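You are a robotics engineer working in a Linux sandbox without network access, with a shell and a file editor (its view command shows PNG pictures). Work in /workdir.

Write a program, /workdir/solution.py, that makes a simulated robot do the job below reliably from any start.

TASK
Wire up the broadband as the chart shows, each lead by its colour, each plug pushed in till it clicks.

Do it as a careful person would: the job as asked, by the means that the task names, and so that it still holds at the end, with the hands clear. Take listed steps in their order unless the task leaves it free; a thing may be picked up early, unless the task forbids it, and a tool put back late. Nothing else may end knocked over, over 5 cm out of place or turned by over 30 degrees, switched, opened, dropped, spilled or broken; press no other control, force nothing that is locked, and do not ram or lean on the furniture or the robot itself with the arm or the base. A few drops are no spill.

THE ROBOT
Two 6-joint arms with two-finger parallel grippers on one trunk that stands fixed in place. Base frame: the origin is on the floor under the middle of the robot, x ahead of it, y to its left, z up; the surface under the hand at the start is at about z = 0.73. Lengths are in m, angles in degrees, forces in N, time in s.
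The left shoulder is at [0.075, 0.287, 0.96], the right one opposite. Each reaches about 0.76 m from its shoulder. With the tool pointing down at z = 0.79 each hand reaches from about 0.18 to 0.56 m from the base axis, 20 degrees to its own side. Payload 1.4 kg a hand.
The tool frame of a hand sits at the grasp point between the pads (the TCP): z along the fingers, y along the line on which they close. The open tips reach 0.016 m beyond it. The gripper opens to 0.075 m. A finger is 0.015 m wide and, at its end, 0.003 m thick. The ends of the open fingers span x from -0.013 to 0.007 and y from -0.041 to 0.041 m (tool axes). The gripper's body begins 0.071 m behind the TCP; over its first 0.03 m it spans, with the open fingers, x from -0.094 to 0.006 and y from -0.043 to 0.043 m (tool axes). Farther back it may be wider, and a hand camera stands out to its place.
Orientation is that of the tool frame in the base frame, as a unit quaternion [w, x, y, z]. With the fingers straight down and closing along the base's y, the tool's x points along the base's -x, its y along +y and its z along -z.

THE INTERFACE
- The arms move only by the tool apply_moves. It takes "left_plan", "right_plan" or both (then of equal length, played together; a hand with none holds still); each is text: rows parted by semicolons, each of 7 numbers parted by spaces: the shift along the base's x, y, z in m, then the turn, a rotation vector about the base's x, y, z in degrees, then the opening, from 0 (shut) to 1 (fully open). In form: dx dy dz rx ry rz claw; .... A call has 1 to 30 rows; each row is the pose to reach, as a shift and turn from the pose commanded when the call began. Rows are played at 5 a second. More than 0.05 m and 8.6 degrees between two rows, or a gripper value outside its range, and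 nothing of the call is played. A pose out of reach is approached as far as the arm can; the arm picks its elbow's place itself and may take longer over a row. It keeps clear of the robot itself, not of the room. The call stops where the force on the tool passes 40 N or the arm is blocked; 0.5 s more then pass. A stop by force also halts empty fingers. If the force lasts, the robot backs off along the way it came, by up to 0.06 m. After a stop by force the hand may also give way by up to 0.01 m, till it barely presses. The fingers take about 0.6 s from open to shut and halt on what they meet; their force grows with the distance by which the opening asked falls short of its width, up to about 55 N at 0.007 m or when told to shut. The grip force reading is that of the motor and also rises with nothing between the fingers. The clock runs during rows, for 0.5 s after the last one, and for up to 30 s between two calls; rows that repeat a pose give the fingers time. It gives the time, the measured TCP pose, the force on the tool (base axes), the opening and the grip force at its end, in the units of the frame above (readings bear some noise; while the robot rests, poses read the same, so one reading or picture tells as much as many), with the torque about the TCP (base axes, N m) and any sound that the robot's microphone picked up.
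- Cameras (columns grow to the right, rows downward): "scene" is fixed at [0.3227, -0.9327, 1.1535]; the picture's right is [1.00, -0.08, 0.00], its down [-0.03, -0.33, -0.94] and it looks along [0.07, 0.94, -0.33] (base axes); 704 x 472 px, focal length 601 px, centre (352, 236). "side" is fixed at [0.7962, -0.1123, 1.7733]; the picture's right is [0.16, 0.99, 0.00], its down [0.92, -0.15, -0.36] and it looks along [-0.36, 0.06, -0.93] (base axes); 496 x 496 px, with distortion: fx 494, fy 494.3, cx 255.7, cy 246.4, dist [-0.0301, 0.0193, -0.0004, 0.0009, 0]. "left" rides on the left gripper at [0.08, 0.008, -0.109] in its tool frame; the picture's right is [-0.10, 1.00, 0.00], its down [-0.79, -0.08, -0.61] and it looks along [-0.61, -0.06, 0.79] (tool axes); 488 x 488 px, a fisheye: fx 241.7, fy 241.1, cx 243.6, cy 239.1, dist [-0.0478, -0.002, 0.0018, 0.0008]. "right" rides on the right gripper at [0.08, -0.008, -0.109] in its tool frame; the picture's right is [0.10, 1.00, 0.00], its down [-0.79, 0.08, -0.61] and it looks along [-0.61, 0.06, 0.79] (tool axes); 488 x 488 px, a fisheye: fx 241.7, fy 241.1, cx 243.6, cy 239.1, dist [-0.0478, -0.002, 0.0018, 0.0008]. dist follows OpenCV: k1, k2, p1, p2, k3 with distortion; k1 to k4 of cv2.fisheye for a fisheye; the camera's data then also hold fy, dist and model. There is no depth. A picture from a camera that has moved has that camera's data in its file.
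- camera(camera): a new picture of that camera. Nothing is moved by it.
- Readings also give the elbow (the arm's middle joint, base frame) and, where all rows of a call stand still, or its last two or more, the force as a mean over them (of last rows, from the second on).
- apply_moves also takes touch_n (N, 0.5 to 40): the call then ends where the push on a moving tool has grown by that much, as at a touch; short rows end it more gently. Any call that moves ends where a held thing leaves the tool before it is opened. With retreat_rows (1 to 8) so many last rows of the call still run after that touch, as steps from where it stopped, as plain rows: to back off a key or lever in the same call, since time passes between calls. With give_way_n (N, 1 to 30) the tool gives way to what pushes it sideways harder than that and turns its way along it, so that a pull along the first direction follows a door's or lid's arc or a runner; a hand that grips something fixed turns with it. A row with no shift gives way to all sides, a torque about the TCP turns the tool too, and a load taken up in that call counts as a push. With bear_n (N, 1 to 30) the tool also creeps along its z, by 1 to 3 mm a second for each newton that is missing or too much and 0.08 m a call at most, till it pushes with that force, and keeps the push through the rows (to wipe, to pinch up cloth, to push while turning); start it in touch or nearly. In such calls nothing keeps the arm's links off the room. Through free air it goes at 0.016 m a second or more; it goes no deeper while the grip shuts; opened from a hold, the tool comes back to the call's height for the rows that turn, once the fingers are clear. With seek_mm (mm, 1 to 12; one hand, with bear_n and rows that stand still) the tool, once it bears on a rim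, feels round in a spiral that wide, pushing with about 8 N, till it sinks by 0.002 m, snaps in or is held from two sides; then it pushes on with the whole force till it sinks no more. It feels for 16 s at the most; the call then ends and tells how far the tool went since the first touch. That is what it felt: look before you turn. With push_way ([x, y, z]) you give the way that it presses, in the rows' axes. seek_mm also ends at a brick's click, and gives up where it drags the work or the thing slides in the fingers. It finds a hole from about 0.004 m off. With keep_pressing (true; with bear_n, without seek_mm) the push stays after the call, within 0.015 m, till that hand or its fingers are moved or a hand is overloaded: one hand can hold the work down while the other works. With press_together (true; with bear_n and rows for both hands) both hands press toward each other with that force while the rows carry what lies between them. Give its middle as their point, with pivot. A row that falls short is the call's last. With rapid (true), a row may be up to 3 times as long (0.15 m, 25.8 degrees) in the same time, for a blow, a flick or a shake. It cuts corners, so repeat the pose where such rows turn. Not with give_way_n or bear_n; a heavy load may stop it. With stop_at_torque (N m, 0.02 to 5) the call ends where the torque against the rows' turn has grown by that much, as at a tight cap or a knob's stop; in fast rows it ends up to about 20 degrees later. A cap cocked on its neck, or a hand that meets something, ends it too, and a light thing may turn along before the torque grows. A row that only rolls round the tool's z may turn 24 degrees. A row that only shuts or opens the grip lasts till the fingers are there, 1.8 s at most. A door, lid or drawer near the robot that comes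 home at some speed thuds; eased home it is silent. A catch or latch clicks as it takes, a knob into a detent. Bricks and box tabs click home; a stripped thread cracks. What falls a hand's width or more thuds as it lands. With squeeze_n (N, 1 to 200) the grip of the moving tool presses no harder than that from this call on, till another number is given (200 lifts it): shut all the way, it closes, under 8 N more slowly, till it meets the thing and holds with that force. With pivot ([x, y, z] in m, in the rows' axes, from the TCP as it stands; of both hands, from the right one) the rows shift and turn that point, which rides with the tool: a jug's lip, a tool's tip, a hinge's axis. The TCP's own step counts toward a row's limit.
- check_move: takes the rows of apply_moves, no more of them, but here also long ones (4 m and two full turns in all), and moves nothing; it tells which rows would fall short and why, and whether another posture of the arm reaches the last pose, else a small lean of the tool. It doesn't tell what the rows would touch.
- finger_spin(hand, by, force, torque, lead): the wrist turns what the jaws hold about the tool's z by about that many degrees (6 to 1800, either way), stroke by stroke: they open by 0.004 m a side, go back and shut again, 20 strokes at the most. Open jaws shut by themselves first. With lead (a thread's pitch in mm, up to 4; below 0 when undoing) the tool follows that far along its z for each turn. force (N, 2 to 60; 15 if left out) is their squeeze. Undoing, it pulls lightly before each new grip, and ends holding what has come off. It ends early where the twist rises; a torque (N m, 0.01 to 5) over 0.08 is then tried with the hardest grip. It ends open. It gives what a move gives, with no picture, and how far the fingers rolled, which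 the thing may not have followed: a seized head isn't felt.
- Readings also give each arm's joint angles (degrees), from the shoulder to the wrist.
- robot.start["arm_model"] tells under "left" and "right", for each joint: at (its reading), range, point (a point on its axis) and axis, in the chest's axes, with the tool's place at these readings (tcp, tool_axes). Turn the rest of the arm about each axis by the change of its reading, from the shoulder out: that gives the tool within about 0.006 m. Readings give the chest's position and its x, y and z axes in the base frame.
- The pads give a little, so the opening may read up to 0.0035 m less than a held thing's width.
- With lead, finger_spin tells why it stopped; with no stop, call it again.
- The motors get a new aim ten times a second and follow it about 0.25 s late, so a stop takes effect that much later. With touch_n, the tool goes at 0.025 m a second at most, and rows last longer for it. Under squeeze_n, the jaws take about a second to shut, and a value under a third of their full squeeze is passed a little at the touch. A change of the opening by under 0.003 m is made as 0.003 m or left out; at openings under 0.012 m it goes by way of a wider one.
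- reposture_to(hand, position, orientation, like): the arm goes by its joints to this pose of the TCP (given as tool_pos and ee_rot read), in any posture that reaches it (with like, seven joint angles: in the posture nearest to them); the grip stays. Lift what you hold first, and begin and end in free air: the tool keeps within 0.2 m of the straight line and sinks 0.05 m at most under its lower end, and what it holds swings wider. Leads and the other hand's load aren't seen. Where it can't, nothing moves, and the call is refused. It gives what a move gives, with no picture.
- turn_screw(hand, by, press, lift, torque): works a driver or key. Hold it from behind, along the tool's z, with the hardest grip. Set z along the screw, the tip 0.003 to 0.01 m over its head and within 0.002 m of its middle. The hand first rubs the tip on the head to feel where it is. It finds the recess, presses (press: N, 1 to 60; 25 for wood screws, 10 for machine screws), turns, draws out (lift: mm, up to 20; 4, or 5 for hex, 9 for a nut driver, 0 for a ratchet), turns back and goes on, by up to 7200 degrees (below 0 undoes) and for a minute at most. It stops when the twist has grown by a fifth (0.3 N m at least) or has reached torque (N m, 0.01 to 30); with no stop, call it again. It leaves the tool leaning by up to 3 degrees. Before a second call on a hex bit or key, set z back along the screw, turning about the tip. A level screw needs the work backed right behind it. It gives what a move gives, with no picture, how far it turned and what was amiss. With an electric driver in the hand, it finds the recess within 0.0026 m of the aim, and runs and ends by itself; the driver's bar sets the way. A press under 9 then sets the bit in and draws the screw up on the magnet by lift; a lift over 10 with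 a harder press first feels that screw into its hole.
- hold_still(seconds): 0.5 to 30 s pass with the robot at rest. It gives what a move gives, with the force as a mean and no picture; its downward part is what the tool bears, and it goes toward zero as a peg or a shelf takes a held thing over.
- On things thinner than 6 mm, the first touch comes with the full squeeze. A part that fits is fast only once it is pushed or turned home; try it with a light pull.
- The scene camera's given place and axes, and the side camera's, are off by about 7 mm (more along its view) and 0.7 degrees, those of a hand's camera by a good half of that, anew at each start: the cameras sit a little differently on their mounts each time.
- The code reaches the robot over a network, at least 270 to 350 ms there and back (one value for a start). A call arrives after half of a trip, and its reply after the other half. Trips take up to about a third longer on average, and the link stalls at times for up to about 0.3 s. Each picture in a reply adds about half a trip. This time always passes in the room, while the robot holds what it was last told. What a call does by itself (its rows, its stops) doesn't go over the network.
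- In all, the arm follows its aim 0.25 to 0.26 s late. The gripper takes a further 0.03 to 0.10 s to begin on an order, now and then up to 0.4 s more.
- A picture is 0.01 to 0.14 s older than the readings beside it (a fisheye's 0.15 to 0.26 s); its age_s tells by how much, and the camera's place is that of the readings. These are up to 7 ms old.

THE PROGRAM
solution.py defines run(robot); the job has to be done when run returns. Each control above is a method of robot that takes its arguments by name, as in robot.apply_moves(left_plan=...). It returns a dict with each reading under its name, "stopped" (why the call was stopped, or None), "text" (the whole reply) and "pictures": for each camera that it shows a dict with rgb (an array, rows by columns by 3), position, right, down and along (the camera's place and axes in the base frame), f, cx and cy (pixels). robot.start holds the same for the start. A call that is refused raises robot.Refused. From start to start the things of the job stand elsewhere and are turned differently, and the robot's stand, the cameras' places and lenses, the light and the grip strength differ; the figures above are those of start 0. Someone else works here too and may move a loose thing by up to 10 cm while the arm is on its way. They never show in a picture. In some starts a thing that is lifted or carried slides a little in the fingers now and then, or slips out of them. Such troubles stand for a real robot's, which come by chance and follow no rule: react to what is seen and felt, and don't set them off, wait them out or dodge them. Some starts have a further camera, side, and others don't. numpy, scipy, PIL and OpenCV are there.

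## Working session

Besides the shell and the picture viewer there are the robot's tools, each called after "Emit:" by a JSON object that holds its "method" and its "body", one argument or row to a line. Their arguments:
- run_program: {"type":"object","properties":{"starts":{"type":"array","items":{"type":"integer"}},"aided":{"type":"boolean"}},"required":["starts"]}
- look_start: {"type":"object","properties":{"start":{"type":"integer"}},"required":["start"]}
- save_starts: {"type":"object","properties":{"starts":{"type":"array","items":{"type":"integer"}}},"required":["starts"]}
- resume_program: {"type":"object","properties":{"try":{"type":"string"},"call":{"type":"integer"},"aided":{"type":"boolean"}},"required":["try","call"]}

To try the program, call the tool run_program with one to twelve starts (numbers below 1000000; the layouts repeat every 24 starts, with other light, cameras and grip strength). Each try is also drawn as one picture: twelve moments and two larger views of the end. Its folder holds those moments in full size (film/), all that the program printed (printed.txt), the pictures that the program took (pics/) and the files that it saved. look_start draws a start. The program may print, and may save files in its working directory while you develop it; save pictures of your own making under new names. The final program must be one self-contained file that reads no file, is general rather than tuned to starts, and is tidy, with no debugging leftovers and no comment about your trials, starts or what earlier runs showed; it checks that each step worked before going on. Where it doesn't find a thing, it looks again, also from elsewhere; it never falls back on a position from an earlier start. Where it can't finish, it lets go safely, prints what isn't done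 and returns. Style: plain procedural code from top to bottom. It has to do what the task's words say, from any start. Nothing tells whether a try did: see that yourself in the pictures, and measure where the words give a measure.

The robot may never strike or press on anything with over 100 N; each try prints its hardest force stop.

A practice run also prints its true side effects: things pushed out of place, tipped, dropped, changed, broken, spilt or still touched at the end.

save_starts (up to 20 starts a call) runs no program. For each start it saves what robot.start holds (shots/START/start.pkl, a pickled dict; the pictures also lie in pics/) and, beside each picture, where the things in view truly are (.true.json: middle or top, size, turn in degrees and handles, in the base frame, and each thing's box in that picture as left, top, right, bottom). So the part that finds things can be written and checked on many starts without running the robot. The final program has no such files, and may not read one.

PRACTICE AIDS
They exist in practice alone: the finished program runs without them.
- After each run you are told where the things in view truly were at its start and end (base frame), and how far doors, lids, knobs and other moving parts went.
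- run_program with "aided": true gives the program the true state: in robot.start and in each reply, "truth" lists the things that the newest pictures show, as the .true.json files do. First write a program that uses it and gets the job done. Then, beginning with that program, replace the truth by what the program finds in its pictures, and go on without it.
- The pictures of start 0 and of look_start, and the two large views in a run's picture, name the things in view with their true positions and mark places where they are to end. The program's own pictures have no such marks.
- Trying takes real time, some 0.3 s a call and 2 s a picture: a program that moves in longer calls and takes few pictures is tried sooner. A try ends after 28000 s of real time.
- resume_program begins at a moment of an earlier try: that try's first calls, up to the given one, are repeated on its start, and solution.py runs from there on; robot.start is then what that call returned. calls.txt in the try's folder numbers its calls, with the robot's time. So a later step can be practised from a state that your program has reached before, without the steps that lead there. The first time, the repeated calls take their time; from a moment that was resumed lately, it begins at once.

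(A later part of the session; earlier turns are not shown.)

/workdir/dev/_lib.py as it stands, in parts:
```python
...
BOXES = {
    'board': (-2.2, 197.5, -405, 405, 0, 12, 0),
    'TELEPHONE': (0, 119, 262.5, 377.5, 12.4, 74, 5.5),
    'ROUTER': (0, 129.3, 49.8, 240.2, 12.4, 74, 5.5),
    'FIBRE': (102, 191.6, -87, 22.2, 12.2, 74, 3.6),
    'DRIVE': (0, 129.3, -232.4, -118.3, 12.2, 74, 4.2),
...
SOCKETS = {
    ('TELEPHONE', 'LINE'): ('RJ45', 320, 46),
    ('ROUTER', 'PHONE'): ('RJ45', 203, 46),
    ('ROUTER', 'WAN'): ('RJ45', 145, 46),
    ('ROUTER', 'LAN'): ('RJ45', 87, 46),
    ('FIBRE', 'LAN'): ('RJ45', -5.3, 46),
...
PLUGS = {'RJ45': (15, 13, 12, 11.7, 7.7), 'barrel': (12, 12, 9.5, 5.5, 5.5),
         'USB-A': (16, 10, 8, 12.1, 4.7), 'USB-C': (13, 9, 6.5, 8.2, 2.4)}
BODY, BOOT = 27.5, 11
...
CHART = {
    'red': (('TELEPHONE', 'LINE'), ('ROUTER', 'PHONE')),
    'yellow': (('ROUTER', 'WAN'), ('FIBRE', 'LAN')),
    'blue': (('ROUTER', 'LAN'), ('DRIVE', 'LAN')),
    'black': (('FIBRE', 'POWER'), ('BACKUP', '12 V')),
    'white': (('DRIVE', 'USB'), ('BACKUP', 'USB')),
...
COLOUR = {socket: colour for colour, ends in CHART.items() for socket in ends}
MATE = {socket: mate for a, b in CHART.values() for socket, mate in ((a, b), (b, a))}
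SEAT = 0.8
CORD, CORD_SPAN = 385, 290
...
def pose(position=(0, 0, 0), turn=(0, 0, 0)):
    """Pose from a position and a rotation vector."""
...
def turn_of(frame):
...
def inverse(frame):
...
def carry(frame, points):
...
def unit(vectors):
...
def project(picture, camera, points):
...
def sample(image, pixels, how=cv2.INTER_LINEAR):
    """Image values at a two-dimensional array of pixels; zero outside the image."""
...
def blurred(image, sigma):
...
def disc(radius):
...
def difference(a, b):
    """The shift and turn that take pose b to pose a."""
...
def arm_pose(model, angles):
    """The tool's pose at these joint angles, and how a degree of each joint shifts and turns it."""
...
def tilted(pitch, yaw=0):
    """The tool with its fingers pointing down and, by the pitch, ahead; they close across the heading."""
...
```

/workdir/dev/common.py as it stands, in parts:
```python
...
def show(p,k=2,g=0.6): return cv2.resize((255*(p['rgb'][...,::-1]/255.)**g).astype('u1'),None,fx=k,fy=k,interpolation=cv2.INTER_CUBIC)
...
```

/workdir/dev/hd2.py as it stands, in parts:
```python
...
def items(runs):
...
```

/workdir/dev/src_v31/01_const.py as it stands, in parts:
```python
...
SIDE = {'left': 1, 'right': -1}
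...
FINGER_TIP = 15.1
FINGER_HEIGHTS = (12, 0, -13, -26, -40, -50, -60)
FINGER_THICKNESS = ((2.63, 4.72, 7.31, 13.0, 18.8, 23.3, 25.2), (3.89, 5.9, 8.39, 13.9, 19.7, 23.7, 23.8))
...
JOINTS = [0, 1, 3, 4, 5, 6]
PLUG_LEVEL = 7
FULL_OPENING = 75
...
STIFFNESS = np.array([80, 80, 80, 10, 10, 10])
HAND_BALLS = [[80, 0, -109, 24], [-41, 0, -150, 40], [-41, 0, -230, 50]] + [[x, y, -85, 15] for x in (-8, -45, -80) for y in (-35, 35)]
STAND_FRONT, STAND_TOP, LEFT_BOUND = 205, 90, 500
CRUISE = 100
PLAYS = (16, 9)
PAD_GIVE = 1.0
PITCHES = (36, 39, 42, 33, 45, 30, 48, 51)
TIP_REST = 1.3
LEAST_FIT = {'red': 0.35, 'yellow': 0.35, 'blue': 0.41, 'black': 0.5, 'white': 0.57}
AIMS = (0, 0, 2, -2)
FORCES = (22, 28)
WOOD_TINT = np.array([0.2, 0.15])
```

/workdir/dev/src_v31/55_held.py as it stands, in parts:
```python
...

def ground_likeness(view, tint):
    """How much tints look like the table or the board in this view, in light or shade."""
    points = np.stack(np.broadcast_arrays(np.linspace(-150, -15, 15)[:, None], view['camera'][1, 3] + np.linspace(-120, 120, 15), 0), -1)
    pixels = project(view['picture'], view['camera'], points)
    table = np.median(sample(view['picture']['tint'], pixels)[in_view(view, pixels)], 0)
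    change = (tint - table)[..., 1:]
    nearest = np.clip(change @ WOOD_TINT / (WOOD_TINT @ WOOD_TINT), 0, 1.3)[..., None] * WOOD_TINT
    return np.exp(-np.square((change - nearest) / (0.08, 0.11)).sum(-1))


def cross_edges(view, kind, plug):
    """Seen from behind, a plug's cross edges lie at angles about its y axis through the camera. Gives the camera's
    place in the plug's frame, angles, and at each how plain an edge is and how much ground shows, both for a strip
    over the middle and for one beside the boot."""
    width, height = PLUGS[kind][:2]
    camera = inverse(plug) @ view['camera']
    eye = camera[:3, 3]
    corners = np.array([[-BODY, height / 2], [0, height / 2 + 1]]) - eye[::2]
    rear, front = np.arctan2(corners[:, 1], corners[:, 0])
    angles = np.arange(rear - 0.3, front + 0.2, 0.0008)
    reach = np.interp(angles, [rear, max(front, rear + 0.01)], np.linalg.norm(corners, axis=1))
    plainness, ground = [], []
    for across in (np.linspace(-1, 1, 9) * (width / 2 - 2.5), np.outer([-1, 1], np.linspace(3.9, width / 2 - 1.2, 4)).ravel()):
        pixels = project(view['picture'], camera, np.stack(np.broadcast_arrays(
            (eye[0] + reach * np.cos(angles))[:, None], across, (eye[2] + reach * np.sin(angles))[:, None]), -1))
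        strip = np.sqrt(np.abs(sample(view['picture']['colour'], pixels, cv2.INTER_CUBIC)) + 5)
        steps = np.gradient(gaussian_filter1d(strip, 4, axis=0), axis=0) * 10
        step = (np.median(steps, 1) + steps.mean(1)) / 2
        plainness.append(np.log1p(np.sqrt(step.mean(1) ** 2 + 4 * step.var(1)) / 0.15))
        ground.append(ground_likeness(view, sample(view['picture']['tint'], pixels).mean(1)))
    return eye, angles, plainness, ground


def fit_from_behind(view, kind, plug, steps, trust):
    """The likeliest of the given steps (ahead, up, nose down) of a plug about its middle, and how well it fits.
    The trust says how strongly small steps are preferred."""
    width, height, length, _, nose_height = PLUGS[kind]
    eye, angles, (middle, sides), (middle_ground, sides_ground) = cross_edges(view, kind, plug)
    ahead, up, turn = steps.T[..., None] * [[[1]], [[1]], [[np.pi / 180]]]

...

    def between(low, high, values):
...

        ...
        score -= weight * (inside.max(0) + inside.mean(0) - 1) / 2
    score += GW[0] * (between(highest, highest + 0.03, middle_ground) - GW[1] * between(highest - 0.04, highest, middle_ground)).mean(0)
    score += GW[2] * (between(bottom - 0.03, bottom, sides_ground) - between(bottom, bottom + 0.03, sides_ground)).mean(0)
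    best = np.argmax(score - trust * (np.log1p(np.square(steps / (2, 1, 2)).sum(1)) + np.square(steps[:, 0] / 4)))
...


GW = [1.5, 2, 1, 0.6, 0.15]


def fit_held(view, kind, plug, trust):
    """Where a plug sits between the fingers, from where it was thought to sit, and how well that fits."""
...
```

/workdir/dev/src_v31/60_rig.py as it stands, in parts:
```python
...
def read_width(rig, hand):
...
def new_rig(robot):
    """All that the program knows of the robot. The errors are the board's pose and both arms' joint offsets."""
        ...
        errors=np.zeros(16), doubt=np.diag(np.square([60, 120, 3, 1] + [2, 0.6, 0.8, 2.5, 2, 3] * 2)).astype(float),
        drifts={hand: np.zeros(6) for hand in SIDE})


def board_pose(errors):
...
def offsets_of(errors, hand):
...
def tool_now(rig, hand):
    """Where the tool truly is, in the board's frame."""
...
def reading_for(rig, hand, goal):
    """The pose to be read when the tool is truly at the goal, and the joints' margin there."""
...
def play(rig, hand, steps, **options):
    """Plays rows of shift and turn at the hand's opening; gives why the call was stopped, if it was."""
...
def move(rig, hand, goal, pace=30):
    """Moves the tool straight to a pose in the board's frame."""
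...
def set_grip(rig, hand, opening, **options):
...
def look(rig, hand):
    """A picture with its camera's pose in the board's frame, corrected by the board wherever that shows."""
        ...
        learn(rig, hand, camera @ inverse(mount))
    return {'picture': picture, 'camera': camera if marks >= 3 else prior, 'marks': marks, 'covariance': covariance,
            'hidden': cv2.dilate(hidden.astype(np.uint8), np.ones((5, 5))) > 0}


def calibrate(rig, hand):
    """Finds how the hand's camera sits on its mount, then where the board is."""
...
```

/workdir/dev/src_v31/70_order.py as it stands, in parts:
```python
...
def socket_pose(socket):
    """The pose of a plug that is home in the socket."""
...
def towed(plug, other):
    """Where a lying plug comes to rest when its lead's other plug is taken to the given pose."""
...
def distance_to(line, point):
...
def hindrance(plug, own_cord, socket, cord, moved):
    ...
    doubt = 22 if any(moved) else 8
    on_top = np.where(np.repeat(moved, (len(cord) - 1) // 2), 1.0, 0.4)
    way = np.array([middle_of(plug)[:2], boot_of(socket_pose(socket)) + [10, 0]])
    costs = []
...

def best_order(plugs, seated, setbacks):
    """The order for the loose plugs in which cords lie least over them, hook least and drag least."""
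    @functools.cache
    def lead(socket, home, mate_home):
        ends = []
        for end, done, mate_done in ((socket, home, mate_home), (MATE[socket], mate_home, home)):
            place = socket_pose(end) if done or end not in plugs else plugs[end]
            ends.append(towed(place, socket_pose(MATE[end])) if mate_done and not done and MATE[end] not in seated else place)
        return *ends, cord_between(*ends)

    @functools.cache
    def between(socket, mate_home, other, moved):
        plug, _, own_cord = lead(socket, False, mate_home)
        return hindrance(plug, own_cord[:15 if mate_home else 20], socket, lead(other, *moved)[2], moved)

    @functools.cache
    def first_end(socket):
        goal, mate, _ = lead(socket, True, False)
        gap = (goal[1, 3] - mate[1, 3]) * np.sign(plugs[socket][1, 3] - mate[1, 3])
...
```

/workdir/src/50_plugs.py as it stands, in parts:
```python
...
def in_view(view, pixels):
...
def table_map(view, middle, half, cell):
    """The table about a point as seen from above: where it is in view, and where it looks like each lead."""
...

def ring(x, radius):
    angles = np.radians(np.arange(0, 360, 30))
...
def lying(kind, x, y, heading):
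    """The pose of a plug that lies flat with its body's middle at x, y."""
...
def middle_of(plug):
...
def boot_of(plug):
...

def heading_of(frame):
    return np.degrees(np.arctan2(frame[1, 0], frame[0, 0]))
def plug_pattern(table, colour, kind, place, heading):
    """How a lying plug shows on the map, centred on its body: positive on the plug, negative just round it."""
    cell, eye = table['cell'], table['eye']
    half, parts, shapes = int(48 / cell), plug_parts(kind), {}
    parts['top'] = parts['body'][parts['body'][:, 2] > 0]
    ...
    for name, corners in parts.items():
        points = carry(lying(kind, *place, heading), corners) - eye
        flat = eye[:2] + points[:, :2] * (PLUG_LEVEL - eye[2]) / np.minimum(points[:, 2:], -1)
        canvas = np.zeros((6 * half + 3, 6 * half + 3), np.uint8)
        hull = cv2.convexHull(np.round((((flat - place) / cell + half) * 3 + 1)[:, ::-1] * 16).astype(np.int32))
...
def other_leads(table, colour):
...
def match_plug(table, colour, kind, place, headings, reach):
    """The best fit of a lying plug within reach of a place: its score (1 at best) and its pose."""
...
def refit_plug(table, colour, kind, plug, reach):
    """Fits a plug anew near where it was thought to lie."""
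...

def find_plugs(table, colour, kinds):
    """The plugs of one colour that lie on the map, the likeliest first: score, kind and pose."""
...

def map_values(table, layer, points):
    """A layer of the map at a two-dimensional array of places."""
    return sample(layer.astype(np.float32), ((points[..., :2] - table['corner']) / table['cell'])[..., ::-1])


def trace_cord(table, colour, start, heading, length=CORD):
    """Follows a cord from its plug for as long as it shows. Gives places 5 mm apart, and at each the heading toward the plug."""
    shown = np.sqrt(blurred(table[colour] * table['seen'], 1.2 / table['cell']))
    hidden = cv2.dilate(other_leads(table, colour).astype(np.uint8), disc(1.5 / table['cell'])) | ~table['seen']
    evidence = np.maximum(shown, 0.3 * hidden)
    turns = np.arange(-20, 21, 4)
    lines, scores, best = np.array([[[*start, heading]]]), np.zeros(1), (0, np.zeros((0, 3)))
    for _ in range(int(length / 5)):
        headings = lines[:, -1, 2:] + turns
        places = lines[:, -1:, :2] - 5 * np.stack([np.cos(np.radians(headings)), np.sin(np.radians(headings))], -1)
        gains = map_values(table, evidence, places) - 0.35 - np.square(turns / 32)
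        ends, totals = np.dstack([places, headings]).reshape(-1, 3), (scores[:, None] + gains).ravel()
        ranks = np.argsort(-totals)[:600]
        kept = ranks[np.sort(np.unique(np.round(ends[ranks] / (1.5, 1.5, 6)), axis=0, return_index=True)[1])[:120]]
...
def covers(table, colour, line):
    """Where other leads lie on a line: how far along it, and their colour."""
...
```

```bash
cd /workdir && python - <<'E'
s=open('src/50_plugs.py').read()
a=s.index('def find_plugs')
s=s[:a]+'''def find_plugs(table, colour):
    """The plugs of one colour that lie on the map: each one's pose, and how well each of the lead's kinds fits it."""
    cell, kinds = table['cell'], list(dict.fromkeys(SOCKETS[socket][0] for socket in CHART[colour]))
    own = (table[colour] > 0.5) & table['seen']
    own |= (cv2.morphologyEx(own.astype(np.uint8), cv2.MORPH_CLOSE, disc(4.5 / cell)) > 0) & (
        cv2.dilate(other_leads(table, colour).astype(np.uint8), disc(2 / cell)) > 0)
    depth, found = blurred(distances(table, [~own]), 2 / cell), []
    for _ in range(5):
        row, column = np.unravel_index(depth.argmax(), depth.shape)
        if depth[row, column] < 3.3:
            break
        cv2.circle(depth, (int(column), int(row)), int(19 / cell), 0, -1)
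        _, rough = match_plug(table, colour, kinds[0], table['corner'] + np.array([row, column]) * cell, range(0, 360, 15), 9)
        turned = lying(kinds[0], *middle_of(rough)[:2], heading_of(rough) + 180)
        _, rough = max((refit_plug(table, colour, kinds[0], way, 6) for way in (rough, turned)), key=lambda fit: fit[0])
        fits = {kind: refit_plug(table, colour, kind, rough, 4) for kind in kinds}
        score, plug = max(fits.values(), key=lambda fit: fit[0])
        if score > LEAST_FIT[colour]:
            found.append((plug, {kind: fit[0] for kind, fit in fits.items()}))
    return found


# ---------------------------------------------------------------- cords on the table

def trace_cord(table, colour, start, headings, length=CORD):
    """Follows a cord back from a place where it has one of the headings, for as long as it shows.
    Gives a row of x, y and heading for every 5 mm."""
    shown = np.sqrt(blurred(table[colour] * table['seen'], 1.2 / table['cell']))
    hidden = cv2.dilate(other_leads(table, colour).astype(np.uint8), disc(1.5 / table['cell'])) | ~table['seen']
    evidence, turns = np.maximum(shown, 0.3 * hidden).astype(np.float32), np.arange(-20, 21, 4)
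    lines, scores = np.array([[[*start, heading]] for heading in headings], float), np.zeros(len(headings))
    best, best_score = lines[0], 0
    for _ in range(int(length / 5)):
        turned = lines[:, -1, 2:] + turns
        places = lines[:, -1:, :2] - 5 * np.stack([np.cos(np.radians(turned)), np.sin(np.radians(turned))], -1)
        ends = np.dstack([places, turned]).reshape(-1, 3)
        totals = (scores[:, None] + map_values(table, evidence, places) - 0.35 - np.square(turns / 32)).ravel()
        ranks = np.argsort(-totals)[:600]
        kept = ranks[np.sort(np.unique(np.round(ends[ranks] / (1.5, 1.5, 6)), axis=0, return_index=True)[1])[:120]]
        lines, scores = np.concatenate([lines[kept // len(turns)], ends[kept, None]], 1), totals[kept]
        if scores[0] > best_score:
            best, best_score = lines[0], scores[0]
        elif scores[0] < best_score - 4:
            break
    return best


def cord_ends(table, colour):
    """Both ends of each longer stretch of a cord on the map, as x, y and the heading out of it."""
    cells, ends = np.argwhere(lead_mask(table, table[colour])), []
    for cell in cells[len(cells) // 8::len(cells) // 4 + 1]:
        x, y, heading = trace_cord(table, colour, table['corner'] + cell * table['cell'], range(0, 360, 15))[-1]
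        cord = trace_cord(table, colour, (x, y), [heading + 180])
        ends += [cord[1], cord[-2] + [0, 0, 180]] if len(cord) > 16 else []
    return ends


def lead_mask(table, likeness):
    """Where a lead plainly shows, without specks and glints."""
    shown = ((likeness > 0.4) & table['seen']).astype(np.uint8)
    _, labels, boxes, _ = cv2.connectedComponentsWithStats(cv2.morphologyEx(shown, cv2.MORPH_OPEN, disc(1 / table['cell'])))
    return (labels > 0) & (np.hypot(boxes[:, 2], boxes[:, 3]) * table['cell'] > 24)[labels]


def covers_of(table, colour, plug, cord):
    """Where other leads lie on a plug or its cord: how far behind the boot, and their colour."""
    line = np.r_[[plug[:2, 3]], cord[:, :2]]
    arcs = np.r_[-BODY - BOOT, 5 * np.arange(len(cord))]
    places = np.arange(arcs[0], arcs[-1])
    points = np.stack([np.interp(places, arcs, values) for values in line.T], -1)[None]
    hidden, found = map_values(table, table[colour], points)[0] < 0.2, []
    for other in set(CHART) - {colour}:
        over = hidden & (map_values(table, lead_mask(table, table[other]), points)[0] > 0.6)
        found += [(place, other) for place in places[1:][over[1:] & over[:-1]]]
    return sorted(found)


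def drawn_on(table, line, width):
    """The cells of the map that a line of this width covers."""
    cells = np.round((np.array(line) - table['corner']) / table['cell'])[:, ::-1].astype(np.int32)
    return cv2.polylines(np.zeros(table['seen'].shape, np.uint8), [cells], False, 1, int(width / table['cell'])) > 0


def site_of(table, colour, plug, seated):
    """What lies about a plug: its cord, how far back on that a lead would hook it, and maps of the distance to the
    other leads: to all, to those with an end in a socket, and to the stretches that hang down from there."""
    cord = trace_cord(table, colour, boot_of(plug), [heading_of(plug)], 250)
    own = drawn_on(table, carry(plug, [[2, 0, 0], [-BODY, 0, 0]])[:, :2], 26) | drawn_on(table, [middle_of(plug)[:2], *cord[:, :2]], 18)
    masks = {other: lead_mask(table, table[other] * ~(own & (other == colour))) for other in CHART}
    hanging = [masks[COLOUR[socket]] & drawn_on(table, on_map(table['eye'], plug_line(socket_pose(socket))), 170) for socket in seated]
    return SimpleNamespace(table=table, plug=plug, cord=cord, masks=masks, room=distances(table, masks.values()),
                           high_room=distances(table, [masks[COLOUR[socket]] for socket in seated]), air=distances(table, hanging))


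def room_about(site, layer, plug, rear, front, width):
    """The least distance in a rectangle that is given in a plug's frame."""
    points = np.stack(np.broadcast_arrays(np.linspace(rear, front, 14)[:, None], np.linspace(-width, width, 14) / 2, 0), -1)
    return map_values(site.table, layer, carry(plug, points)).min()
'''
s=s.replace('''def ring(x, radius):''','''def map_values(table, layer, points):
    """A layer of the map at a two-dimensional array of places."""
    return sample(np.asarray(layer, np.float32), ((points[..., :2] - table['corner']) / table['cell'])[..., ::-1])


def on_map(eye, points):
    """Where points at any height show on a map that was made from this eye."""
    offsets = np.asarray(points) - eye
    return eye[:2] + offsets[:, :2] * (PLUG_LEVEL - eye[2]) / np.minimum(offsets[:, 2:], -1)


def distances(table, masks):
    """For each cell of the map, how far it is from the nearest of the masks; 40 at the most."""
    free = ~np.any([np.zeros_like(table['seen']), *masks], 0)
    return cv2.distanceTransform(free.astype(np.uint8), cv2.DIST_L2, 5).clip(0, 40 / table['cell']) * table['cell']


def ring(x, radius):''')
s=s.replace('''def heading_of(frame):''','''def plug_line(plug):
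    return carry(plug, [[0, 0, 0], [-BODY - BOOT, 0, 0]])


def heading_of(frame):''')
s=s.replace('''        points = carry(lying(kind, *place, heading), corners) - eye
        flat = eye[:2] + points[:, :2] * (PLUG_LEVEL - eye[2]) / np.minimum(points[:, 2:], -1)
''','''        flat = on_map(table['eye'], carry(lying(kind, *place, heading), corners))
''').replace("    cell, eye = table['cell'], table['eye']\n    half,","    cell = table['cell']\n    half,")
s=s.replace('''"""What lies about a plug: its cord, how far back on that a lead would hook it, and maps of the distance to the
    other leads: to all, to those with an end in a socket, and to the stretches that hang down from there."""''','''"""What lies about a plug: its cord, the other leads, and maps of the distance to them: to all (room), to those
    with an end in a socket (high_room), and to the stretches that hang down from there (air)."""''')
open('src/50_plugs.py','w').write(s)

s=open('src/55_held.py').read()
a=s.index('def ground_likeness');b=s.index('def cross_edges')
s=s[:a]+'''def ground_likeness(view, tint):
    """How much tints look like the table or the board in this view, in light or shade."""
    change = (tint - view['ground'])[..., 1:]
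    nearest = np.clip(change @ WOOD_TINT / (WOOD_TINT @ WOOD_TINT), 0, 1.3)[..., None] * WOOD_TINT
    return np.exp(-np.square((change - nearest) / (0.08, 0.11)).sum(-1))


'''+s[b:]
s=s.replace("score += GW[0] * (between(highest, highest + 0.03, middle_ground) - GW[1] * between","score += 1.5 * (between(highest, highest + 0.03, middle_ground) - 2 * between").replace("score += GW[2] * (between","score += (between").replace("GW = [1.5, 2, 1, 0.6, 0.15]\n\n\n","")
open('src/55_held.py','w').write(s)

s=open('src/60_rig.py').read()
s=s.replace('''    return {'picture': picture, 'camera': camera if marks >= 3 else prior, 'marks': marks, 'covariance': covariance,
            'hidden': cv2.dilate(hidden.astype(np.uint8), np.ones((5, 5))) > 0}
''','''    view = {'picture': picture, 'camera': camera if marks >= 3 else prior, 'marks': marks, 'covariance': covariance,
            'hidden': cv2.dilate(hidden.astype(np.uint8), np.ones((5, 5))) > 0}
    points = np.stack(np.broadcast_arrays(np.linspace(-150, -15, 15)[:, None], prior[1, 3] + np.linspace(-120, 120, 15), 0), -1)
    pixels = project(picture, view['camera'], points)
    tints = sample(picture['tint'], pixels)[in_view(view, pixels)]
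    if len(tints) > 20:
        rig.grounds[hand] = np.median(tints, 0)
    return dict(view, ground=rig.grounds[hand])
''').replace("drifts={hand: np.zeros(6) for hand in SIDE})","drifts={hand: np.zeros(6) for hand in SIDE}, grounds={hand: np.zeros(3) for hand in SIDE})")
open('src/60_rig.py','w').write(s)

s=open('src/70_order.py').read()
s=s.replace("on_top = np.where(np.repeat(moved, (len(cord) - 1) // 2), 1.0, 0.4)","on_top = np.where(np.repeat(moved, (len(cord) - 1) // 2), 1.0, 0.25)")
s=s.replace('''def best_order(plugs, seated, setbacks):
    """The order for the loose plugs in which cords lie least over them, hook least and drag least."""
''','''def first_choices(job, seated):
    """For each lying plug, the cost of the best order that begins with it: cords that lie over plugs, hook and drag."""
    plugs = job.plugs

''')
a=s.index('''    @functools.cache
    def rest(done):''')
s=s[:a]+'''    @functools.cache
    def choices(done):
        costs = {}
        for socket in sorted(set(plugs) - done):
            cost = job.setbacks[socket] * 0.6 ** (len(done) - len(seated)) + (0 if MATE[socket] in done else first_end(socket))
            for colour, (a, b) in CHART.items():
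                if colour != COLOUR[socket]:
                    cost += between(socket, MATE[socket] in done, a, (a in done, b in done))
                    if not {a, b} <= done and not {a, b} & (done - seated):
                        cost += max((3 * np.exp(-max(arc, 0) / 250) for arc, other in job.covers.get(socket, []) if other == colour), default=0)
            later = choices(done | {socket})
            costs[socket] = cost + min((value + 0.15 * (SOCKETS[other][1] * SOCKETS[socket][1] < 0) for other, value in later.items()), default=0)
        return costs

    return choices(frozenset(seated))
'''
open('src/70_order.py','w').write(s)
E
cat > /workdir/src/80_work.py <<'E'


# ---------------------------------------------------------------- reach and room

def grasp_pose(plug, pitch, yaw=0):
    """The tool astride a plug's body, with its fingertips level with the plug's underside if that lies flat."""
    lowest = 7 * abs(np.sin(np.radians(pitch))) + FINGER_TIP * np.cos(np.radians(pitch))
    tool = pose(middle_of(plug), (0, 0, heading_of(plug) + yaw)) @ pose((-min(8.5, pitch / 3), 0, 0)) @ tilted(pitch)
    return at_height(tool, lowest)


def at_height(tool, level):
    return pose((0, 0, level - tool[2, 3])) @ tool


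def finger_points(width):
    """Points on the outer sides of the fingers, in the tool's frame."""
    return np.array([[7 + part * (0.65 * z - 24), side * (width / 2 + thickness + part * (min(thickness, 4) - thickness)), z]
                     for z, thickness in zip((14, *FINGER_HEIGHTS[1:]), FINGER_THICKNESS[0]) for part in (0, 0.33, 0.67, 1) for side in (1, -1)])


def room_for(rig, hand, tool, width, site=None):
    """The joints' margin at a pose of the tool; below zero also where the hand would meet something fixed
    or, with a site given, come down on a cord that hangs from a socket."""
    fingers = finger_points(width)
    balls = np.r_[np.c_[fingers, np.ones(len(fingers))], HAND_BALLS]
    middles, radii = carry(tool, balls[:, :3]), balls[:, 3]
    plugs = [np.repeat(socket_pose(socket)[:3, 3], 2) + [-BODY - BOOT, 0, -9, 9, -9, 9] for socket in rig.seated]
    boxes = np.array([box[:6] for box in BOXES.values()] + plugs).reshape(-1, 1, 3, 2)
    gaps = np.linalg.norm(middles - np.clip(middles, boxes[..., 0], boxes[..., 1]), axis=2).min(0)
    stand = (carry(board_pose(rig.errors), middles)[:, 0] - radii < STAND_FRONT) & (middles[:, 2] - radii < STAND_TOP)
    if (gaps < radii).any() or (middles[:, 1] + radii > LEFT_BOUND).any() or stand.any() or (middles[:, 2] < radii - 3).any():
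        return -1
    if site:
        low = middles[(middles[:, 2] < 48) & (radii == 1)]
        if map_values(site.table, site.air, on_map(site.table['eye'], low * [1, 1, 0] + [0, 0, 35])[None]).min() < 2:
            return -1
    return reading_for(rig, hand, tool)[1]


def plan_grasp(rig, plug, opening, goal, pitches, site=None, yaw=0):
    """A hand and a pitch with which a lying plug can be taken and brought to the goal; None if there is none."""
    fallback = None
    for pitch in pitches:
        tool, margins = grasp_pose(plug, pitch, yaw), {}
        for hand in SIDE:
            margin = room_for(rig, hand, tool, opening, site)
            margins[hand] = margin if margin < 3 else min(margin, room_for(rig, hand, goal @ inverse(plug) @ tool, 15))
        hand = max(SIDE, key=lambda hand: margins[hand] + 10 * (hand == rig.active and margins[hand] > 8))
        if margins[hand] > 8:
            return hand, pitch
        if margins[hand] > 3 and not fallback:
            fallback = hand, pitch
    return fallback


def rise(rig, hand, level=CRUISE):
    tool = tool_now(rig, hand)
    if tool[2, 3] < level - 15:
        move(rig, hand, at_height(tool, level), pace=20)
    tool = tool_now(rig, hand)
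    if tool[0, 3] > 30 and tool[2, 3] < 170:
        move(rig, hand, pose((-25 - tool[0, 3], 0, 0)) @ tool)


def ahead_of_base(rig, x):
    return x - board_pose(rig.errors)[0, 3]


def park(rig, hand):
    rise(rig, hand, 150)
    move(rig, hand, pose((ahead_of_base(rig, 350), 370 * SIDE[hand], 220)) @ tilted(15), pace=48)


def take_turn(rig, hand):
    """Gives the room over the table to this hand."""
    if rig.active not in (None, hand):
        park(rig, rig.active)
    rig.active = hand


def look_from(rig, hand, tool, opening):
    """Takes a hand to a pose well over the table and looks."""
    take_turn(rig, hand)
    rise(rig, hand)
    rig.openings[hand] = opening
    move(rig, hand, tool, pace=45)
    return look(rig, hand)


# ---------------------------------------------------------------- finding the plugs

def apart(plug, other):
    return np.linalg.norm((middle_of(plug) - middle_of(other))[:2])


def sightings(rig, tables, colour):
    """The plugs of one colour on the maps, but for those that are home: score, pose, fits by kind and map."""
    found = []
    for table in tables:
        seated = [on_map(table['eye'], plug_line(socket_pose(socket))) for socket in CHART[colour] if socket in rig.seated]
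        for plug, fits in find_plugs(table, colour):
            place = middle_of(plug)[:2]
            if place[1] < LEFT_BOUND and all(distance_to(line, place) > 14 for line in seated):
                found.append((max(fits.values()) - abs(place[1] - table['eye'][1]) / 3000, plug, fits, table))
    return found


def should_show(table, plug):
    points = middle_of(plug)[:2] + np.array([[[0, 0], [-25, 0], [0, 25], [0, -25]]])
    return map_values(table, table['seen'], points).min() > 0.9


def mismatch(job, socket, plug, fits):
    """How ill a lying plug suits a socket: by its kind if the lead's plugs differ, else by its side."""
    kind = SOCKETS[socket][0]
    if kind == SOCKETS[MATE[socket]][0]:
        return (plug[1, 3] - SOCKETS[socket][1]) ** 2
    return -fits.get(kind, 0) - (socket in job.plugs and apart(plug, job.plugs[socket]) < 15)


def note_plugs(rig, job, tables):
    """Brings the places of the lying plugs, and what lies on them, up to date; gives the sockets whose plugs show."""
    shown = set()
    for colour in dict.fromkeys(COLOUR[socket] for socket in SOCKETS if socket not in rig.seated):
        sockets, found = [socket for socket in CHART[colour] if socket not in rig.seated], []
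        known = [(0.2 if any(should_show(table, job.plugs[socket]) for table in tables) else 0.6, job.plugs[socket], {}, None)
                 for socket in sockets if socket in job.plugs]
        for _, plug, fits, table in sorted(sightings(rig, tables, colour) + known, key=lambda seen: -seen[0]):
            if len(found) < len(sockets) and all(apart(plug, other) > 15 for other, _, _ in found):
                found.append((plug, fits, table))
        chosen = min(itertools.permutations(sockets, len(found)),
                     key=lambda order: sum(mismatch(job, socket, *seen[:2]) for socket, seen in zip(order, found)))
        for socket in sockets:
            job.plugs.pop(socket, None)
        for socket, (plug, _, table) in zip(chosen, found):
            job.plugs[socket] = lying(SOCKETS[socket][0], *middle_of(plug)[:2], heading_of(plug))
            if table:
                job.covers[socket] = covers_of(table, colour, plug, trace_cord(table, colour, boot_of(plug), [heading_of(plug)]))
                shown.add(socket)
    return shown


def mate_of(rig, job, socket):
    """The pose of the plug at the lead's other end, if that is known."""
    return socket_pose(MATE[socket]) if MATE[socket] in rig.seated else job.plugs.get(MATE[socket])


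def guess_plug(rig, job, socket, tables):
    """Notes a plug that doesn't show at the end of its cord, or forgets it if that doesn't show either."""
    mate, last, guesses = mate_of(rig, job, socket), job.plugs.pop(socket, None), []
    for table in tables:
        for x, y, heading in cord_ends(table, COLOUR[socket]):
            plug = pose((x, y, PLUG_LEVEL), (0, 0, heading)) @ pose((BODY + BOOT, 0, 0))
            from_mate = 100 if mate is None else distance_to(np.minimum(on_map(table['eye'], plug_line(mate)), [0, np.inf]), np.array([x, y]))
            at_rim = not should_show(table, plug) and middle_of(plug)[0] < -30
            if from_mate > 50 and y < LEFT_BOUND - 20:
                guesses.append((300 * at_rim + (-from_mate if last is None else apart(plug, last)), plug))
    if guesses:
        job.plugs[socket] = min(guesses, key=lambda guess: guess[0])[1]


def survey(rig, job):
    """Looks the whole table over, each time from somewhat other places."""
    ahead, aside = SURVEYS[job.surveys % len(SURVEYS)]
    job.surveys += 1
    tables = []
    for hand in sorted(SIDE, key=lambda hand: hand != rig.active):
        for y in SIDE[hand] * (np.array([100, 330]) + aside):
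            view = look_from(rig, hand, pose((ahead_of_base(rig, ahead), y, 175)) @ tilted(13), FULL_OPENING)
            tables.append(table_map(view, [-170, y], [180, 210], 1.0))
    for socket in sorted(set(SOCKETS) - note_plugs(rig, job, tables) - rig.seated):
        guess_plug(rig, job, socket, tables)


def inspect(rig, job, socket):
    """Looks down on a socket's plug and notes all that lie there; gives the map and whether that plug shows."""
    for _ in range(3):
        expected = job.plugs[socket]
        x, y, _ = middle_of(expected)
        hand, _ = plan_grasp(rig, expected, 25, socket_pose(socket), PITCHES) or ('left' if y > 0 else 'right', None)
        x, y = max(x, ahead_of_base(rig, 270)), min(y, LEFT_BOUND - 70)
        tools = [pose((min(x + ahead, -10), y, 130)) @ tilted(pitch) for ahead, pitch in INSPECTIONS]
        view = look_from(rig, hand, next((tool for tool in tools if room_for(rig, hand, tool, 50) > 13), tools[-1]), FULL_OPENING)
        table = table_map(view, [x - 20, y], [180, 200], 0.8)
        shown = socket in note_plugs(rig, job, [table])
        if not shown:
            guess_plug(rig, job, socket, [table])
        if socket not in job.plugs or apart(job.plugs[socket], expected) < 40:
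            break
    return table, shown


# ---------------------------------------------------------------- taking and shifting a plug

def holds(rig, hand, width):
    return abs(read_width(rig, hand) + PAD_GIVE - width) < 0.8


def set_astride(rig, hand, tool):
    """Comes down to a pose of the tool, always the same way so that the joints' friction stays the same, and grips.
    Stays open where something holds the hand up on the way."""
    for height, slack in ((25, 10), (9, 5)):
        move(rig, hand, pose((0, 0, height)) @ tool, pace=20)
        if tool_now(rig, hand)[2, 3] > tool[2, 3] + height + slack:
            return False
    move(rig, hand, pose((0, 0, -1.5)) @ tool, pace=4)
    set_grip(rig, hand, 0)
    return True


def seat_in_hand(rig, hand, plug):
    """The pose in the tool's frame of a plug that has just been gripped with the fingertips on the table."""
    tool = tool_now(rig, hand)
    tool[2, 3] -= np.clip(carry(tool, [[7, 0, FINGER_TIP], [-8, 0, FINGER_TIP]])[:, 2].min() - TIP_REST, -3, 1)
    held = inverse(tool) @ plug
    pitch = np.degrees(np.arctan2(-tool[:2, 2] @ unit(tool[:2, 0]), -tool[2, 2]))
    return pose((held[0, 3], 0, held[2, 3])) @ inverse(tilted(pitch))


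def let_go(rig, hand):
    """Opens and goes up. Off the table the fingers open wider on the way, so that nothing stays hanging on them."""
    if rig.openings[hand] == 0:
        set_grip(rig, hand, read_width(rig, hand) + 13)
    tool = tool_now(rig, hand)
    if tool[2, 3] < 35:
        move(rig, hand, pose((0, 0, 18)) @ tool, pace=15)
        rig.openings[hand] = 40
    move(rig, hand, at_height(pose((-15 * (tool[2, 3] > 35), 0, 0)) @ tool, max(CRUISE, tool[2, 3])), pace=15)


def lay_down(rig, hand, tool):
    """Lowers the held plug till the tool has this pose, and lets go."""
    rise(rig, hand)
    move(rig, hand, at_height(tool, CRUISE), pace=25)
    for height, pace in ((12, 15), (1, 5)):
        move(rig, hand, pose((0, 0, height)) @ tool, pace)
    let_go(rig, hand)


def steps_round(lengths):
    return [pose((length * np.cos(way), length * np.sin(way), 0)) for length in lengths for way in np.radians(range(0, 360, 30))]


def strain(rig, job, socket, place, arc=0):
    """How far a lead would have to drag its other end if the point so far behind this socket's plug were at a place."""
    mate = mate_of(rig, job, socket)
    return 0 if mate is None else max(np.linalg.norm(place - boot_of(mate)) + 0.8 * arc - CORD_SPAN, 0)


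def room_along(site, layer, hold, step, width):
    """The least distance on the way of fingers that grip at a place and make a step."""
    parts = np.linspace(0, 1, int(np.linalg.norm(step[:3, 3]) / 4) + 2)[1:, None, None]
    points = carry(hold, [[-BODY / 2, across * width / 2, 0] for across in (-1, 0, 1)]) + parts * step[:3, 3]
    return map_values(site.table, layer, points).min()


def hook_on(job, socket, site):
    """How far behind a plug a lead lies on its cord that it would hook on its way and that is too far off to stay hooked."""
    own, hooks = [SOCKETS[end][1] for end in CHART[COLOUR[socket]]], []
    way = drawn_on(site.table, [middle_of(site.plug)[:2], boot_of(socket_pose(socket))], 6)
    for arc, colour in job.covers.get(socket, []):
        other = [SOCKETS[end][1] for end in CHART[colour]]
        if arc < 170 and max(min(own) - max(other), min(other) - max(own)) > 80 and (way & site.masks[colour]).any():
            hooks.append(max(arc, 1))
    return max(hooks, default=0)


def way_out(rig, job, socket, hand, tool, site):
    """The shift along the table that takes a gripped plug out from under other cords before it is lifted."""
    plug, (width, _, nose, *_) = job.plugs[socket], PLUGS[SOCKETS[socket][0]]

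    def worth(step):
        return (min(room_about(site, site.room, step @ plug, -BODY, nose, width), 9) - np.linalg.norm(step[:3, 3]) / 12
                - strain(rig, job, socket, boot_of(step @ plug)) / 5 - 6 * (room_along(site, site.room, plug, step, width + 6) < 2))

    return next(step for step in sorted([np.eye(4)] + steps_round((15, 28, 42)), key=lambda step: -worth(step))
                if not step[:3, 3].any() or room_for(rig, hand, step @ tool, width, site) > 1)


def grips_for(site, kind, least_arc):
    """Places to grip a plug or its cord: pose, thickness, height of the fingertips, how far behind the boot, and a cost."""
    plug, width = site.plug, PLUGS[kind][0]
    grips = [(plug, width, 0, 0, 0), (plug, width, 5.5, 0, 2), (plug @ pose((-24, 0, 0)), 7, 0, 0, 2), (plug @ pose((17, 0, 0)), width, 0, 0, 3)]
    grips += [(lying(kind, *site.cord[index]), CORD_WIDTH, 0, 5 * index, 3 + index / 4) for index in range(3, len(site.cord), 2)]
    return [grip for grip in grips if grip[3] >= least_arc]


def shifts(rig, job, socket, site, least_arc):
    """Ways to shift a plug along the table, the best first: where to grip, how thick it is there, how high to keep the
    fingertips, where to take that place, and where the plug then lies. With a least arc it is pulled out that far by its cord."""
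    plug, kind, options = site.plug, SOCKETS[socket][0], []
    width, _, nose, *_ = PLUGS[kind]
    for hold, thickness, lift, arc, cost in grips_for(site, kind, least_arc):
        free = room_about(site, site.high_room if lift else site.room, hold, -BODY / 2 - 9, -BODY / 2 + 9, thickness + PLAYS[1] + 8)
        covered = lift and room_about(site, site.room, plug, -BODY, 0, width - 4) < 1
        cost += 25 * (free < 1 or covered) - min(free, 6) / 2 + sum(15 for miss in job.misses if apart(hold, miss) < 12)
        for step in steps_round((25, 45, 70, 100, 140)[:4 + bool(arc)]):
            goal, length = step @ hold, np.linalg.norm(step[:3, 3])
            if not arc:
                turn = np.clip(np.clip(heading_of(hold), -25, 25) - heading_of(hold), -90, 90)
                goal = lying(kind, *middle_of(goal)[:2], heading_of(hold) + turn)
                spot = goal @ inverse(hold) @ plug
                pull = strain(rig, job, socket, boot_of(spot))
            elif step[:2, 3] @ hold[:2, 0] < -0.4 * length and apart(plug, goal) > arc + 35:
                trail = unit(middle_of(plug) - middle_of(goal))[:2]
                spot = lying(kind, *(middle_of(goal)[:2] + trail * (arc + 25)), np.degrees(np.arctan2(trail[1], trail[0])))
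                pull = strain(rig, job, socket, middle_of(goal)[:2], arc)
            else:
                continue
            crossing = room_along(site, site.high_room, hold, step, thickness + 6) < 2
            gain = min(room_about(site, site.room, spot, -BODY - 4, nose, width + PLAYS[1] + 8), 14)
            short = max(least_arc + 50 - apart(plug, spot), 0) * bool(least_arc) + max(middle_of(spot)[0] + 70, 0)
            worth = 1.5 * gain - 20 * (gain < 1) - length / 15 - (6 if arc else 14) * crossing - pull / 3 - short / 4 - cost
            options.append((worth, hold, thickness, lift, pose((0, 0, min(4 + arc / 8, 12))) @ goal, spot))
    return [option[1:] for option in sorted(options, key=lambda option: -option[0])]


def plan_shift(rig, socket, site, options):
    """The first of the ways to shift a plug that a hand can go, if possible to where the plug can then be taken."""
    opening = PLUGS[SOCKETS[socket][0]][0] + PLAYS[1]
    workable = (option for option in options[:150] if plan_grasp(rig, option[4], opening, socket_pose(socket), (36, 45), site))
    for hold, thickness, lift, goal, spot in itertools.chain(workable, options[:400]):
        for yaw in (0, 180):
            plan = plan_grasp(rig, hold, thickness + PLAYS[1] + 2, goal, (14, 0, 28, 40), site, yaw)
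            if plan:
                tool = pose((0, 0, lift)) @ grasp_pose(hold, plan[1], yaw)
                return plan[0], hold, thickness + PLAYS[1] + 2, tool, goal @ inverse(hold) @ tool, spot
    return None


def shift_plug(rig, job, socket, site, least_arc):
    """Shifts a plug that is covered, hemmed in or out of reach to where it can be taken; gives how that ended."""
    plan = plan_shift(rig, socket, site, shifts(rig, job, socket, site, least_arc))
    if not plan:
        return 'out of reach'
    hand, hold, opening, tool, goal, spot = plan
    look_from(rig, hand, at_height(tool, CRUISE), opening)
    gripped = set_astride(rig, hand, tool) and read_width(rig, hand) > 0.8
    if gripped:
        move(rig, hand, at_height(tool, goal[2, 3]))
        move(rig, hand, goal, pace=10)
        job.plugs[socket], job.covers[socket] = spot, []
    else:
        job.misses.append(hold)
    let_go(rig, hand)
    return 'shifted' if gripped else 'not gripped'


# ---------------------------------------------------------------- pushing home

def press(rig, hand, socket, step, force):
    """Moves the held plug by the step, pushes it straight ahead (below zero: pulls) with up to the force and eases off.
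    The joints are springs, so each is led beyond its place by just what its share of the push bends it.
    Gives whether a click was heard."""
    model, angles = rig.models[hand], np.array(rig.reading[hand + '_joint angles'])[JOINTS]
    tool, axes = tool_now(rig, hand), board_pose(rig.errors)[:3, :3]
    slopes = arm_pose(model, angles + offsets_of(rig.errors, hand))[1]
    lever = axes @ (socket_pose(socket)[:3, 3] - tool[:3, 3])
    torques = np.sign(force) * (np.degrees(slopes[:3]).T @ axes[:, 0] + slopes[3:].T @ np.cross(lever, axes[:, 0])) / 1000
    here = reading_for(rig, hand, tool)[0]
    ahead, aside = (difference(reading_for(rig, hand, pose(part * np.array(step)) @ tool)[0], here)[:3] for part in ([1, 0, 0], [0, 1, 1]))
    top = abs(force)
    forces = np.r_[0, 0, 0.5, 1, 2, 3, np.arange(4.5, top, 2.5), top, np.arange(top - 3.7, 0, -3.7), 0, 0]
    start = arm_pose(model, angles)[0]
    stopped = play(rig, hand, [difference(pose(aside + ahead * min((row + 1) / 10, 1)) @ arm_pose(model, angles + np.degrees(push * torques / STIFFNESS))[0], start)
                               for row, push in enumerate(forces)])
    text = rig.reading['text']
    if stopped:
        play(rig, hand, np.zeros((5, 6)))
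        text += '\n' + rig.reading['text']
    return any(line.startswith('heard') and ('snap' in line or 'click' in line) for line in text.splitlines())


def nose_at(rig, hand, socket, held):
    """Where the held plug's tip is, from the middle of the socket's mouth."""
    return carry(inverse(socket_pose(socket)) @ tool_now(rig, hand) @ held, [PLUGS[SOCKETS[socket][0]][2] - SEAT, 0, 0])


def push_home(rig, hand, socket, held):
    """Brings the held plug before its socket, aims and pushes; again a little off the aim if it misses the mouth."""
    kind, home = SOCKETS[socket][0], socket_pose(socket)
    width, _, nose, *_ = PLUGS[kind]

    def tool_at(gap, up=0, dip=0):
        return home @ pose((SEAT - nose - gap, 0, up), (0, dip, 0)) @ inverse(held)

    far = next((gap for gap in (35, 50, 65, 80) if room_for(rig, hand, at_height(tool_at(gap, 0, 20), CRUISE), width) > 0), 95)
    over = at_height(tool_at(far, 0, 20), CRUISE)
    for x in sorted({min(over[0, 3], -40), over[0, 3]}):
        if move(rig, hand, pose((x - over[0, 3], 0, 0)) @ over, pace=25):
            return False
    gripped = held
    for attempt, up in enumerate(AIMS):
        if move(rig, hand, tool_at(far, -3, 20), pace=15) or not holds(rig, hand, width):
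            return False
        view = look(rig, hand)
        tool = tool_now(rig, hand)
        fitted, score = fit_held(view, kind, tool @ gripped, 0.4 if attempt else 0.8)
        change = inverse(tool @ gripped) @ fitted
        slipped = score > 4 and (attempt or abs(carry(change, [nose, 0, 0])[2]) > 1.6 or abs(turn_of(change)[1]) > 3.5)
        held = gripped @ change if slipped else gripped
        if room_for(rig, hand, tool_at(SEAT - nose), width) < 0:
            return False
        for gap in (16, 10, 6, 3.5):
            if move(rig, hand, tool_at(gap, up), pace=15):
                return False
            if gap < 16:
                look(rig, hand)
                miss = nose_at(rig, hand, socket, held) - [0, 0, up]
                if gap < 10 and np.linalg.norm(miss[1:]) < 0.9:
                    break
        if miss[0] < -12 or np.linalg.norm(miss[1:]) > 5:
            continue
        if press(rig, hand, socket, [nose - SEAT, 0, 0] - miss, FORCES[0]) or press(rig, hand, socket, [0, 0, 0], FORCES[1]):
            return True
        depth = nose_at(rig, hand, socket, held)[0]
        if depth > 2:
            press(rig, hand, socket, [-depth - 5, 0, 0], -16)
        if depth > nose - 3.5 and attempt:
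            break
    move(rig, hand, tool_at(35), pace=15)
    return False


def stands_out(view, socket):
    """How far out of its socket a plug seems to stand, and how plainly it shows."""
    steps = np.outer(np.arange(-9, 3.1, 0.25), [1, 0, 0])
    plug, score = fit_from_behind(view, SOCKETS[socket][0], socket_pose(socket), steps, 0.2)
    return socket_pose(socket)[0, 3] - plug[0, 3], score


def is_home(rig, job, socket):
    """Looks at a socket from where its plug was pushed in. If the plug isn't plainly home, feels for it and presses it."""
    hand, tool = job.pushed[socket]
    width = PLUGS[SOCKETS[socket][0]][0]
    for force in (*FORCES, None):
        out, plainness = stands_out(look_from(rig, hand, at_height(pose((-15, 0, 0)) @ tool, CRUISE), width + PLAYS[0]), socket)
        if out < 3 and plainness > 2.3 or not force:
            return out < 4.5
        out *= plainness > 3.7
        there = set_astride(rig, hand, pose((-out, 0, 1.5)) @ tool) and holds(rig, hand, width)
        clicked = there and press(rig, hand, socket, [out, 0, 0], force)
        let_go(rig, hand)
        if clicked or not there:
            return clicked


# ---------------------------------------------------------------- the job

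def take_plug(rig, job, socket, hand, pitch, opening):
    """Looks once more whether a plug still lies where it lay, and grips it; gives the tool's pose or what went wrong."""
    plug, kind, colour, mate = job.plugs[socket], SOCKETS[socket][0], COLOUR[socket], MATE[socket]
    view = look_from(rig, hand, at_height(grasp_pose(plug, pitch), CRUISE), opening)
    score, fresh = refit_plug(table_map(view, middle_of(plug), [80, 80], 0.7), colour, kind, plug, 22)
    if score < LEAST_FIT[colour] - 0.1 and job.visits[socket] % 2:
        return 'moved'
    offset = (middle_of(fresh) - middle_of(plug)) * (score > 0.55)
    plug = job.plugs[socket] = fresh if np.linalg.norm(offset) > 5 else pose(offset / 2) @ plug
    if set_astride(rig, hand, grasp_pose(plug, pitch)) and holds(rig, hand, PLUGS[kind][0]):
        return 'gripped'
    mistaken = mate in job.plugs and holds(rig, hand, PLUGS[SOCKETS[mate][0]][0])
    if mistaken:
        job.plugs[socket], job.plugs[mate] = job.plugs[mate], plug
    let_go(rig, hand)
    return 'mistaken' if mistaken else 'not gripped'


def wire(rig, job, socket, table, shown):
    """One try at bringing a socket's plug home, or first to where it can be taken; gives how it ended."""
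    plug, width, mate = job.plugs[socket], PLUGS[SOCKETS[socket][0]][0], MATE[socket]
    site = site_of(table, COLOUR[socket], plug, rig.seated)
    job.visits[socket] += 1
    if not shown:
        return shift_plug(rig, job, socket, site, 40)
    plays = [play for play in PLAYS if room_about(site, site.room, plug, -BODY + 1, -5, width + play + 8) > 1]
    for opening in width + np.array(plays or PLAYS[1:]):
        plan = plan_grasp(rig, plug, opening, socket_pose(socket), PITCHES, site)
        if plan:
            break
    hook = hook_on(job, socket, site) * (job.visits[socket] < 4)
    if not plan or (not plays or hook) and job.visits[socket] % 4:
        outcome = shift_plug(rig, job, socket, site, hook and hook + 15)
        if not plan or outcome != 'out of reach':
            return outcome
    hand, pitch = plan
    outcome = take_plug(rig, job, socket, hand, pitch, opening)
    if outcome != 'gripped':
        return outcome
    plug = job.plugs[socket]
    tool, held = grasp_pose(plug, pitch), seat_in_hand(rig, hand, plug)
    step = way_out(rig, job, socket, hand, tool, site)
    if step[:3, 3].any():
        move(rig, hand, pose((0, 0, 4)) @ step @ tool, pace=10)
    job.plugs[socket] = step @ plug
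    rise(rig, hand)
    if not push_home(rig, hand, socket, held) and read_width(rig, hand) > 3:
        lay_down(rig, hand, step @ tool)
        return 'no click'
    job.pushed[socket] = hand, socket_pose(socket) @ inverse(held)
    let_go(rig, hand)
    del job.plugs[socket]
    if not is_home(rig, job, socket):
        return 'lost'
    rig.seated.add(socket)
    if mate in job.plugs:
        job.plugs[mate] = towed(job.plugs[mate], socket_pose(socket))
    return 'home'


def work(rig, job):
    """Wires plug after plug, always the one that is best done next by the latest look, and checks them all at the end."""
    outcome = 'lost'
    for _ in range(ROUNDS):
        if len(rig.seated) == len(SOCKETS):
            for socket in sorted(SOCKETS, key=lambda socket: (job.pushed[socket][0] != rig.active, SOCKETS[socket][1])):
                if not is_home(rig, job, socket):
                    rig.seated.remove(socket)
        if len(rig.seated) == len(SOCKETS):
            return
        if outcome == 'lost' or not job.plugs:
            if job.surveys == 3 * len(SURVEYS):
                return
            survey(rig, job)
        costs = first_choices(job, rig.seated)
        if not costs:
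            continue
        socket = min(costs, key=costs.get)
        table, shown = inspect(rig, job, socket)
        costs = first_choices(job, rig.seated)
        if socket not in costs:
            outcome = 'lost'
        elif costs[socket] > min(costs.values()) + 1 and outcome != 'put off':
            outcome = 'put off'
        else:
            outcome = wire(rig, job, socket, table, shown)
        job.setbacks[socket] += 2 * (outcome in ('lost', 'no click', 'not gripped', 'out of reach') or not shown)


def run(robot):
    rig = new_rig(robot)
    job = SimpleNamespace(plugs={}, covers={}, pushed={}, misses=[], setbacks=collections.Counter(), visits=collections.Counter(), surveys=0)
    for hand in ('right', 'left'):
        take_turn(rig, hand)
        calibrate(rig, hand)
    work(rig, job)
    park(rig, rig.active)
E
cat >> src/01_const.py <<'E'
CORD_WIDTH = 4.4
SURVEYS = ((385, 0), (440, -50), (350, 30))
INSPECTIONS = ((30, 0), (15, 8), (0, 12), (-10, 18), (-25, 24))
ROUNDS = 45
E
cat dev/build.py
```

```text
import glob,sys,os
def text(upto='99',extra=''):
    return ''.join(open(f).read() for f in sorted(glob.glob('/workdir/src/*.py')) if os.path.basename(f)[:2]<=upto)+extra
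def load(upto='99'):
    import types
    open('/workdir/dev/_lib.py','w').write(text(upto))
    import importlib;sys.path.insert(0,'/workdir/dev');import _lib;return _lib
if __name__=='__main__':
    open('/workdir/solution.py','w').write(text('99',''.join(open(f).read() for f in sys.argv[1:])))
```

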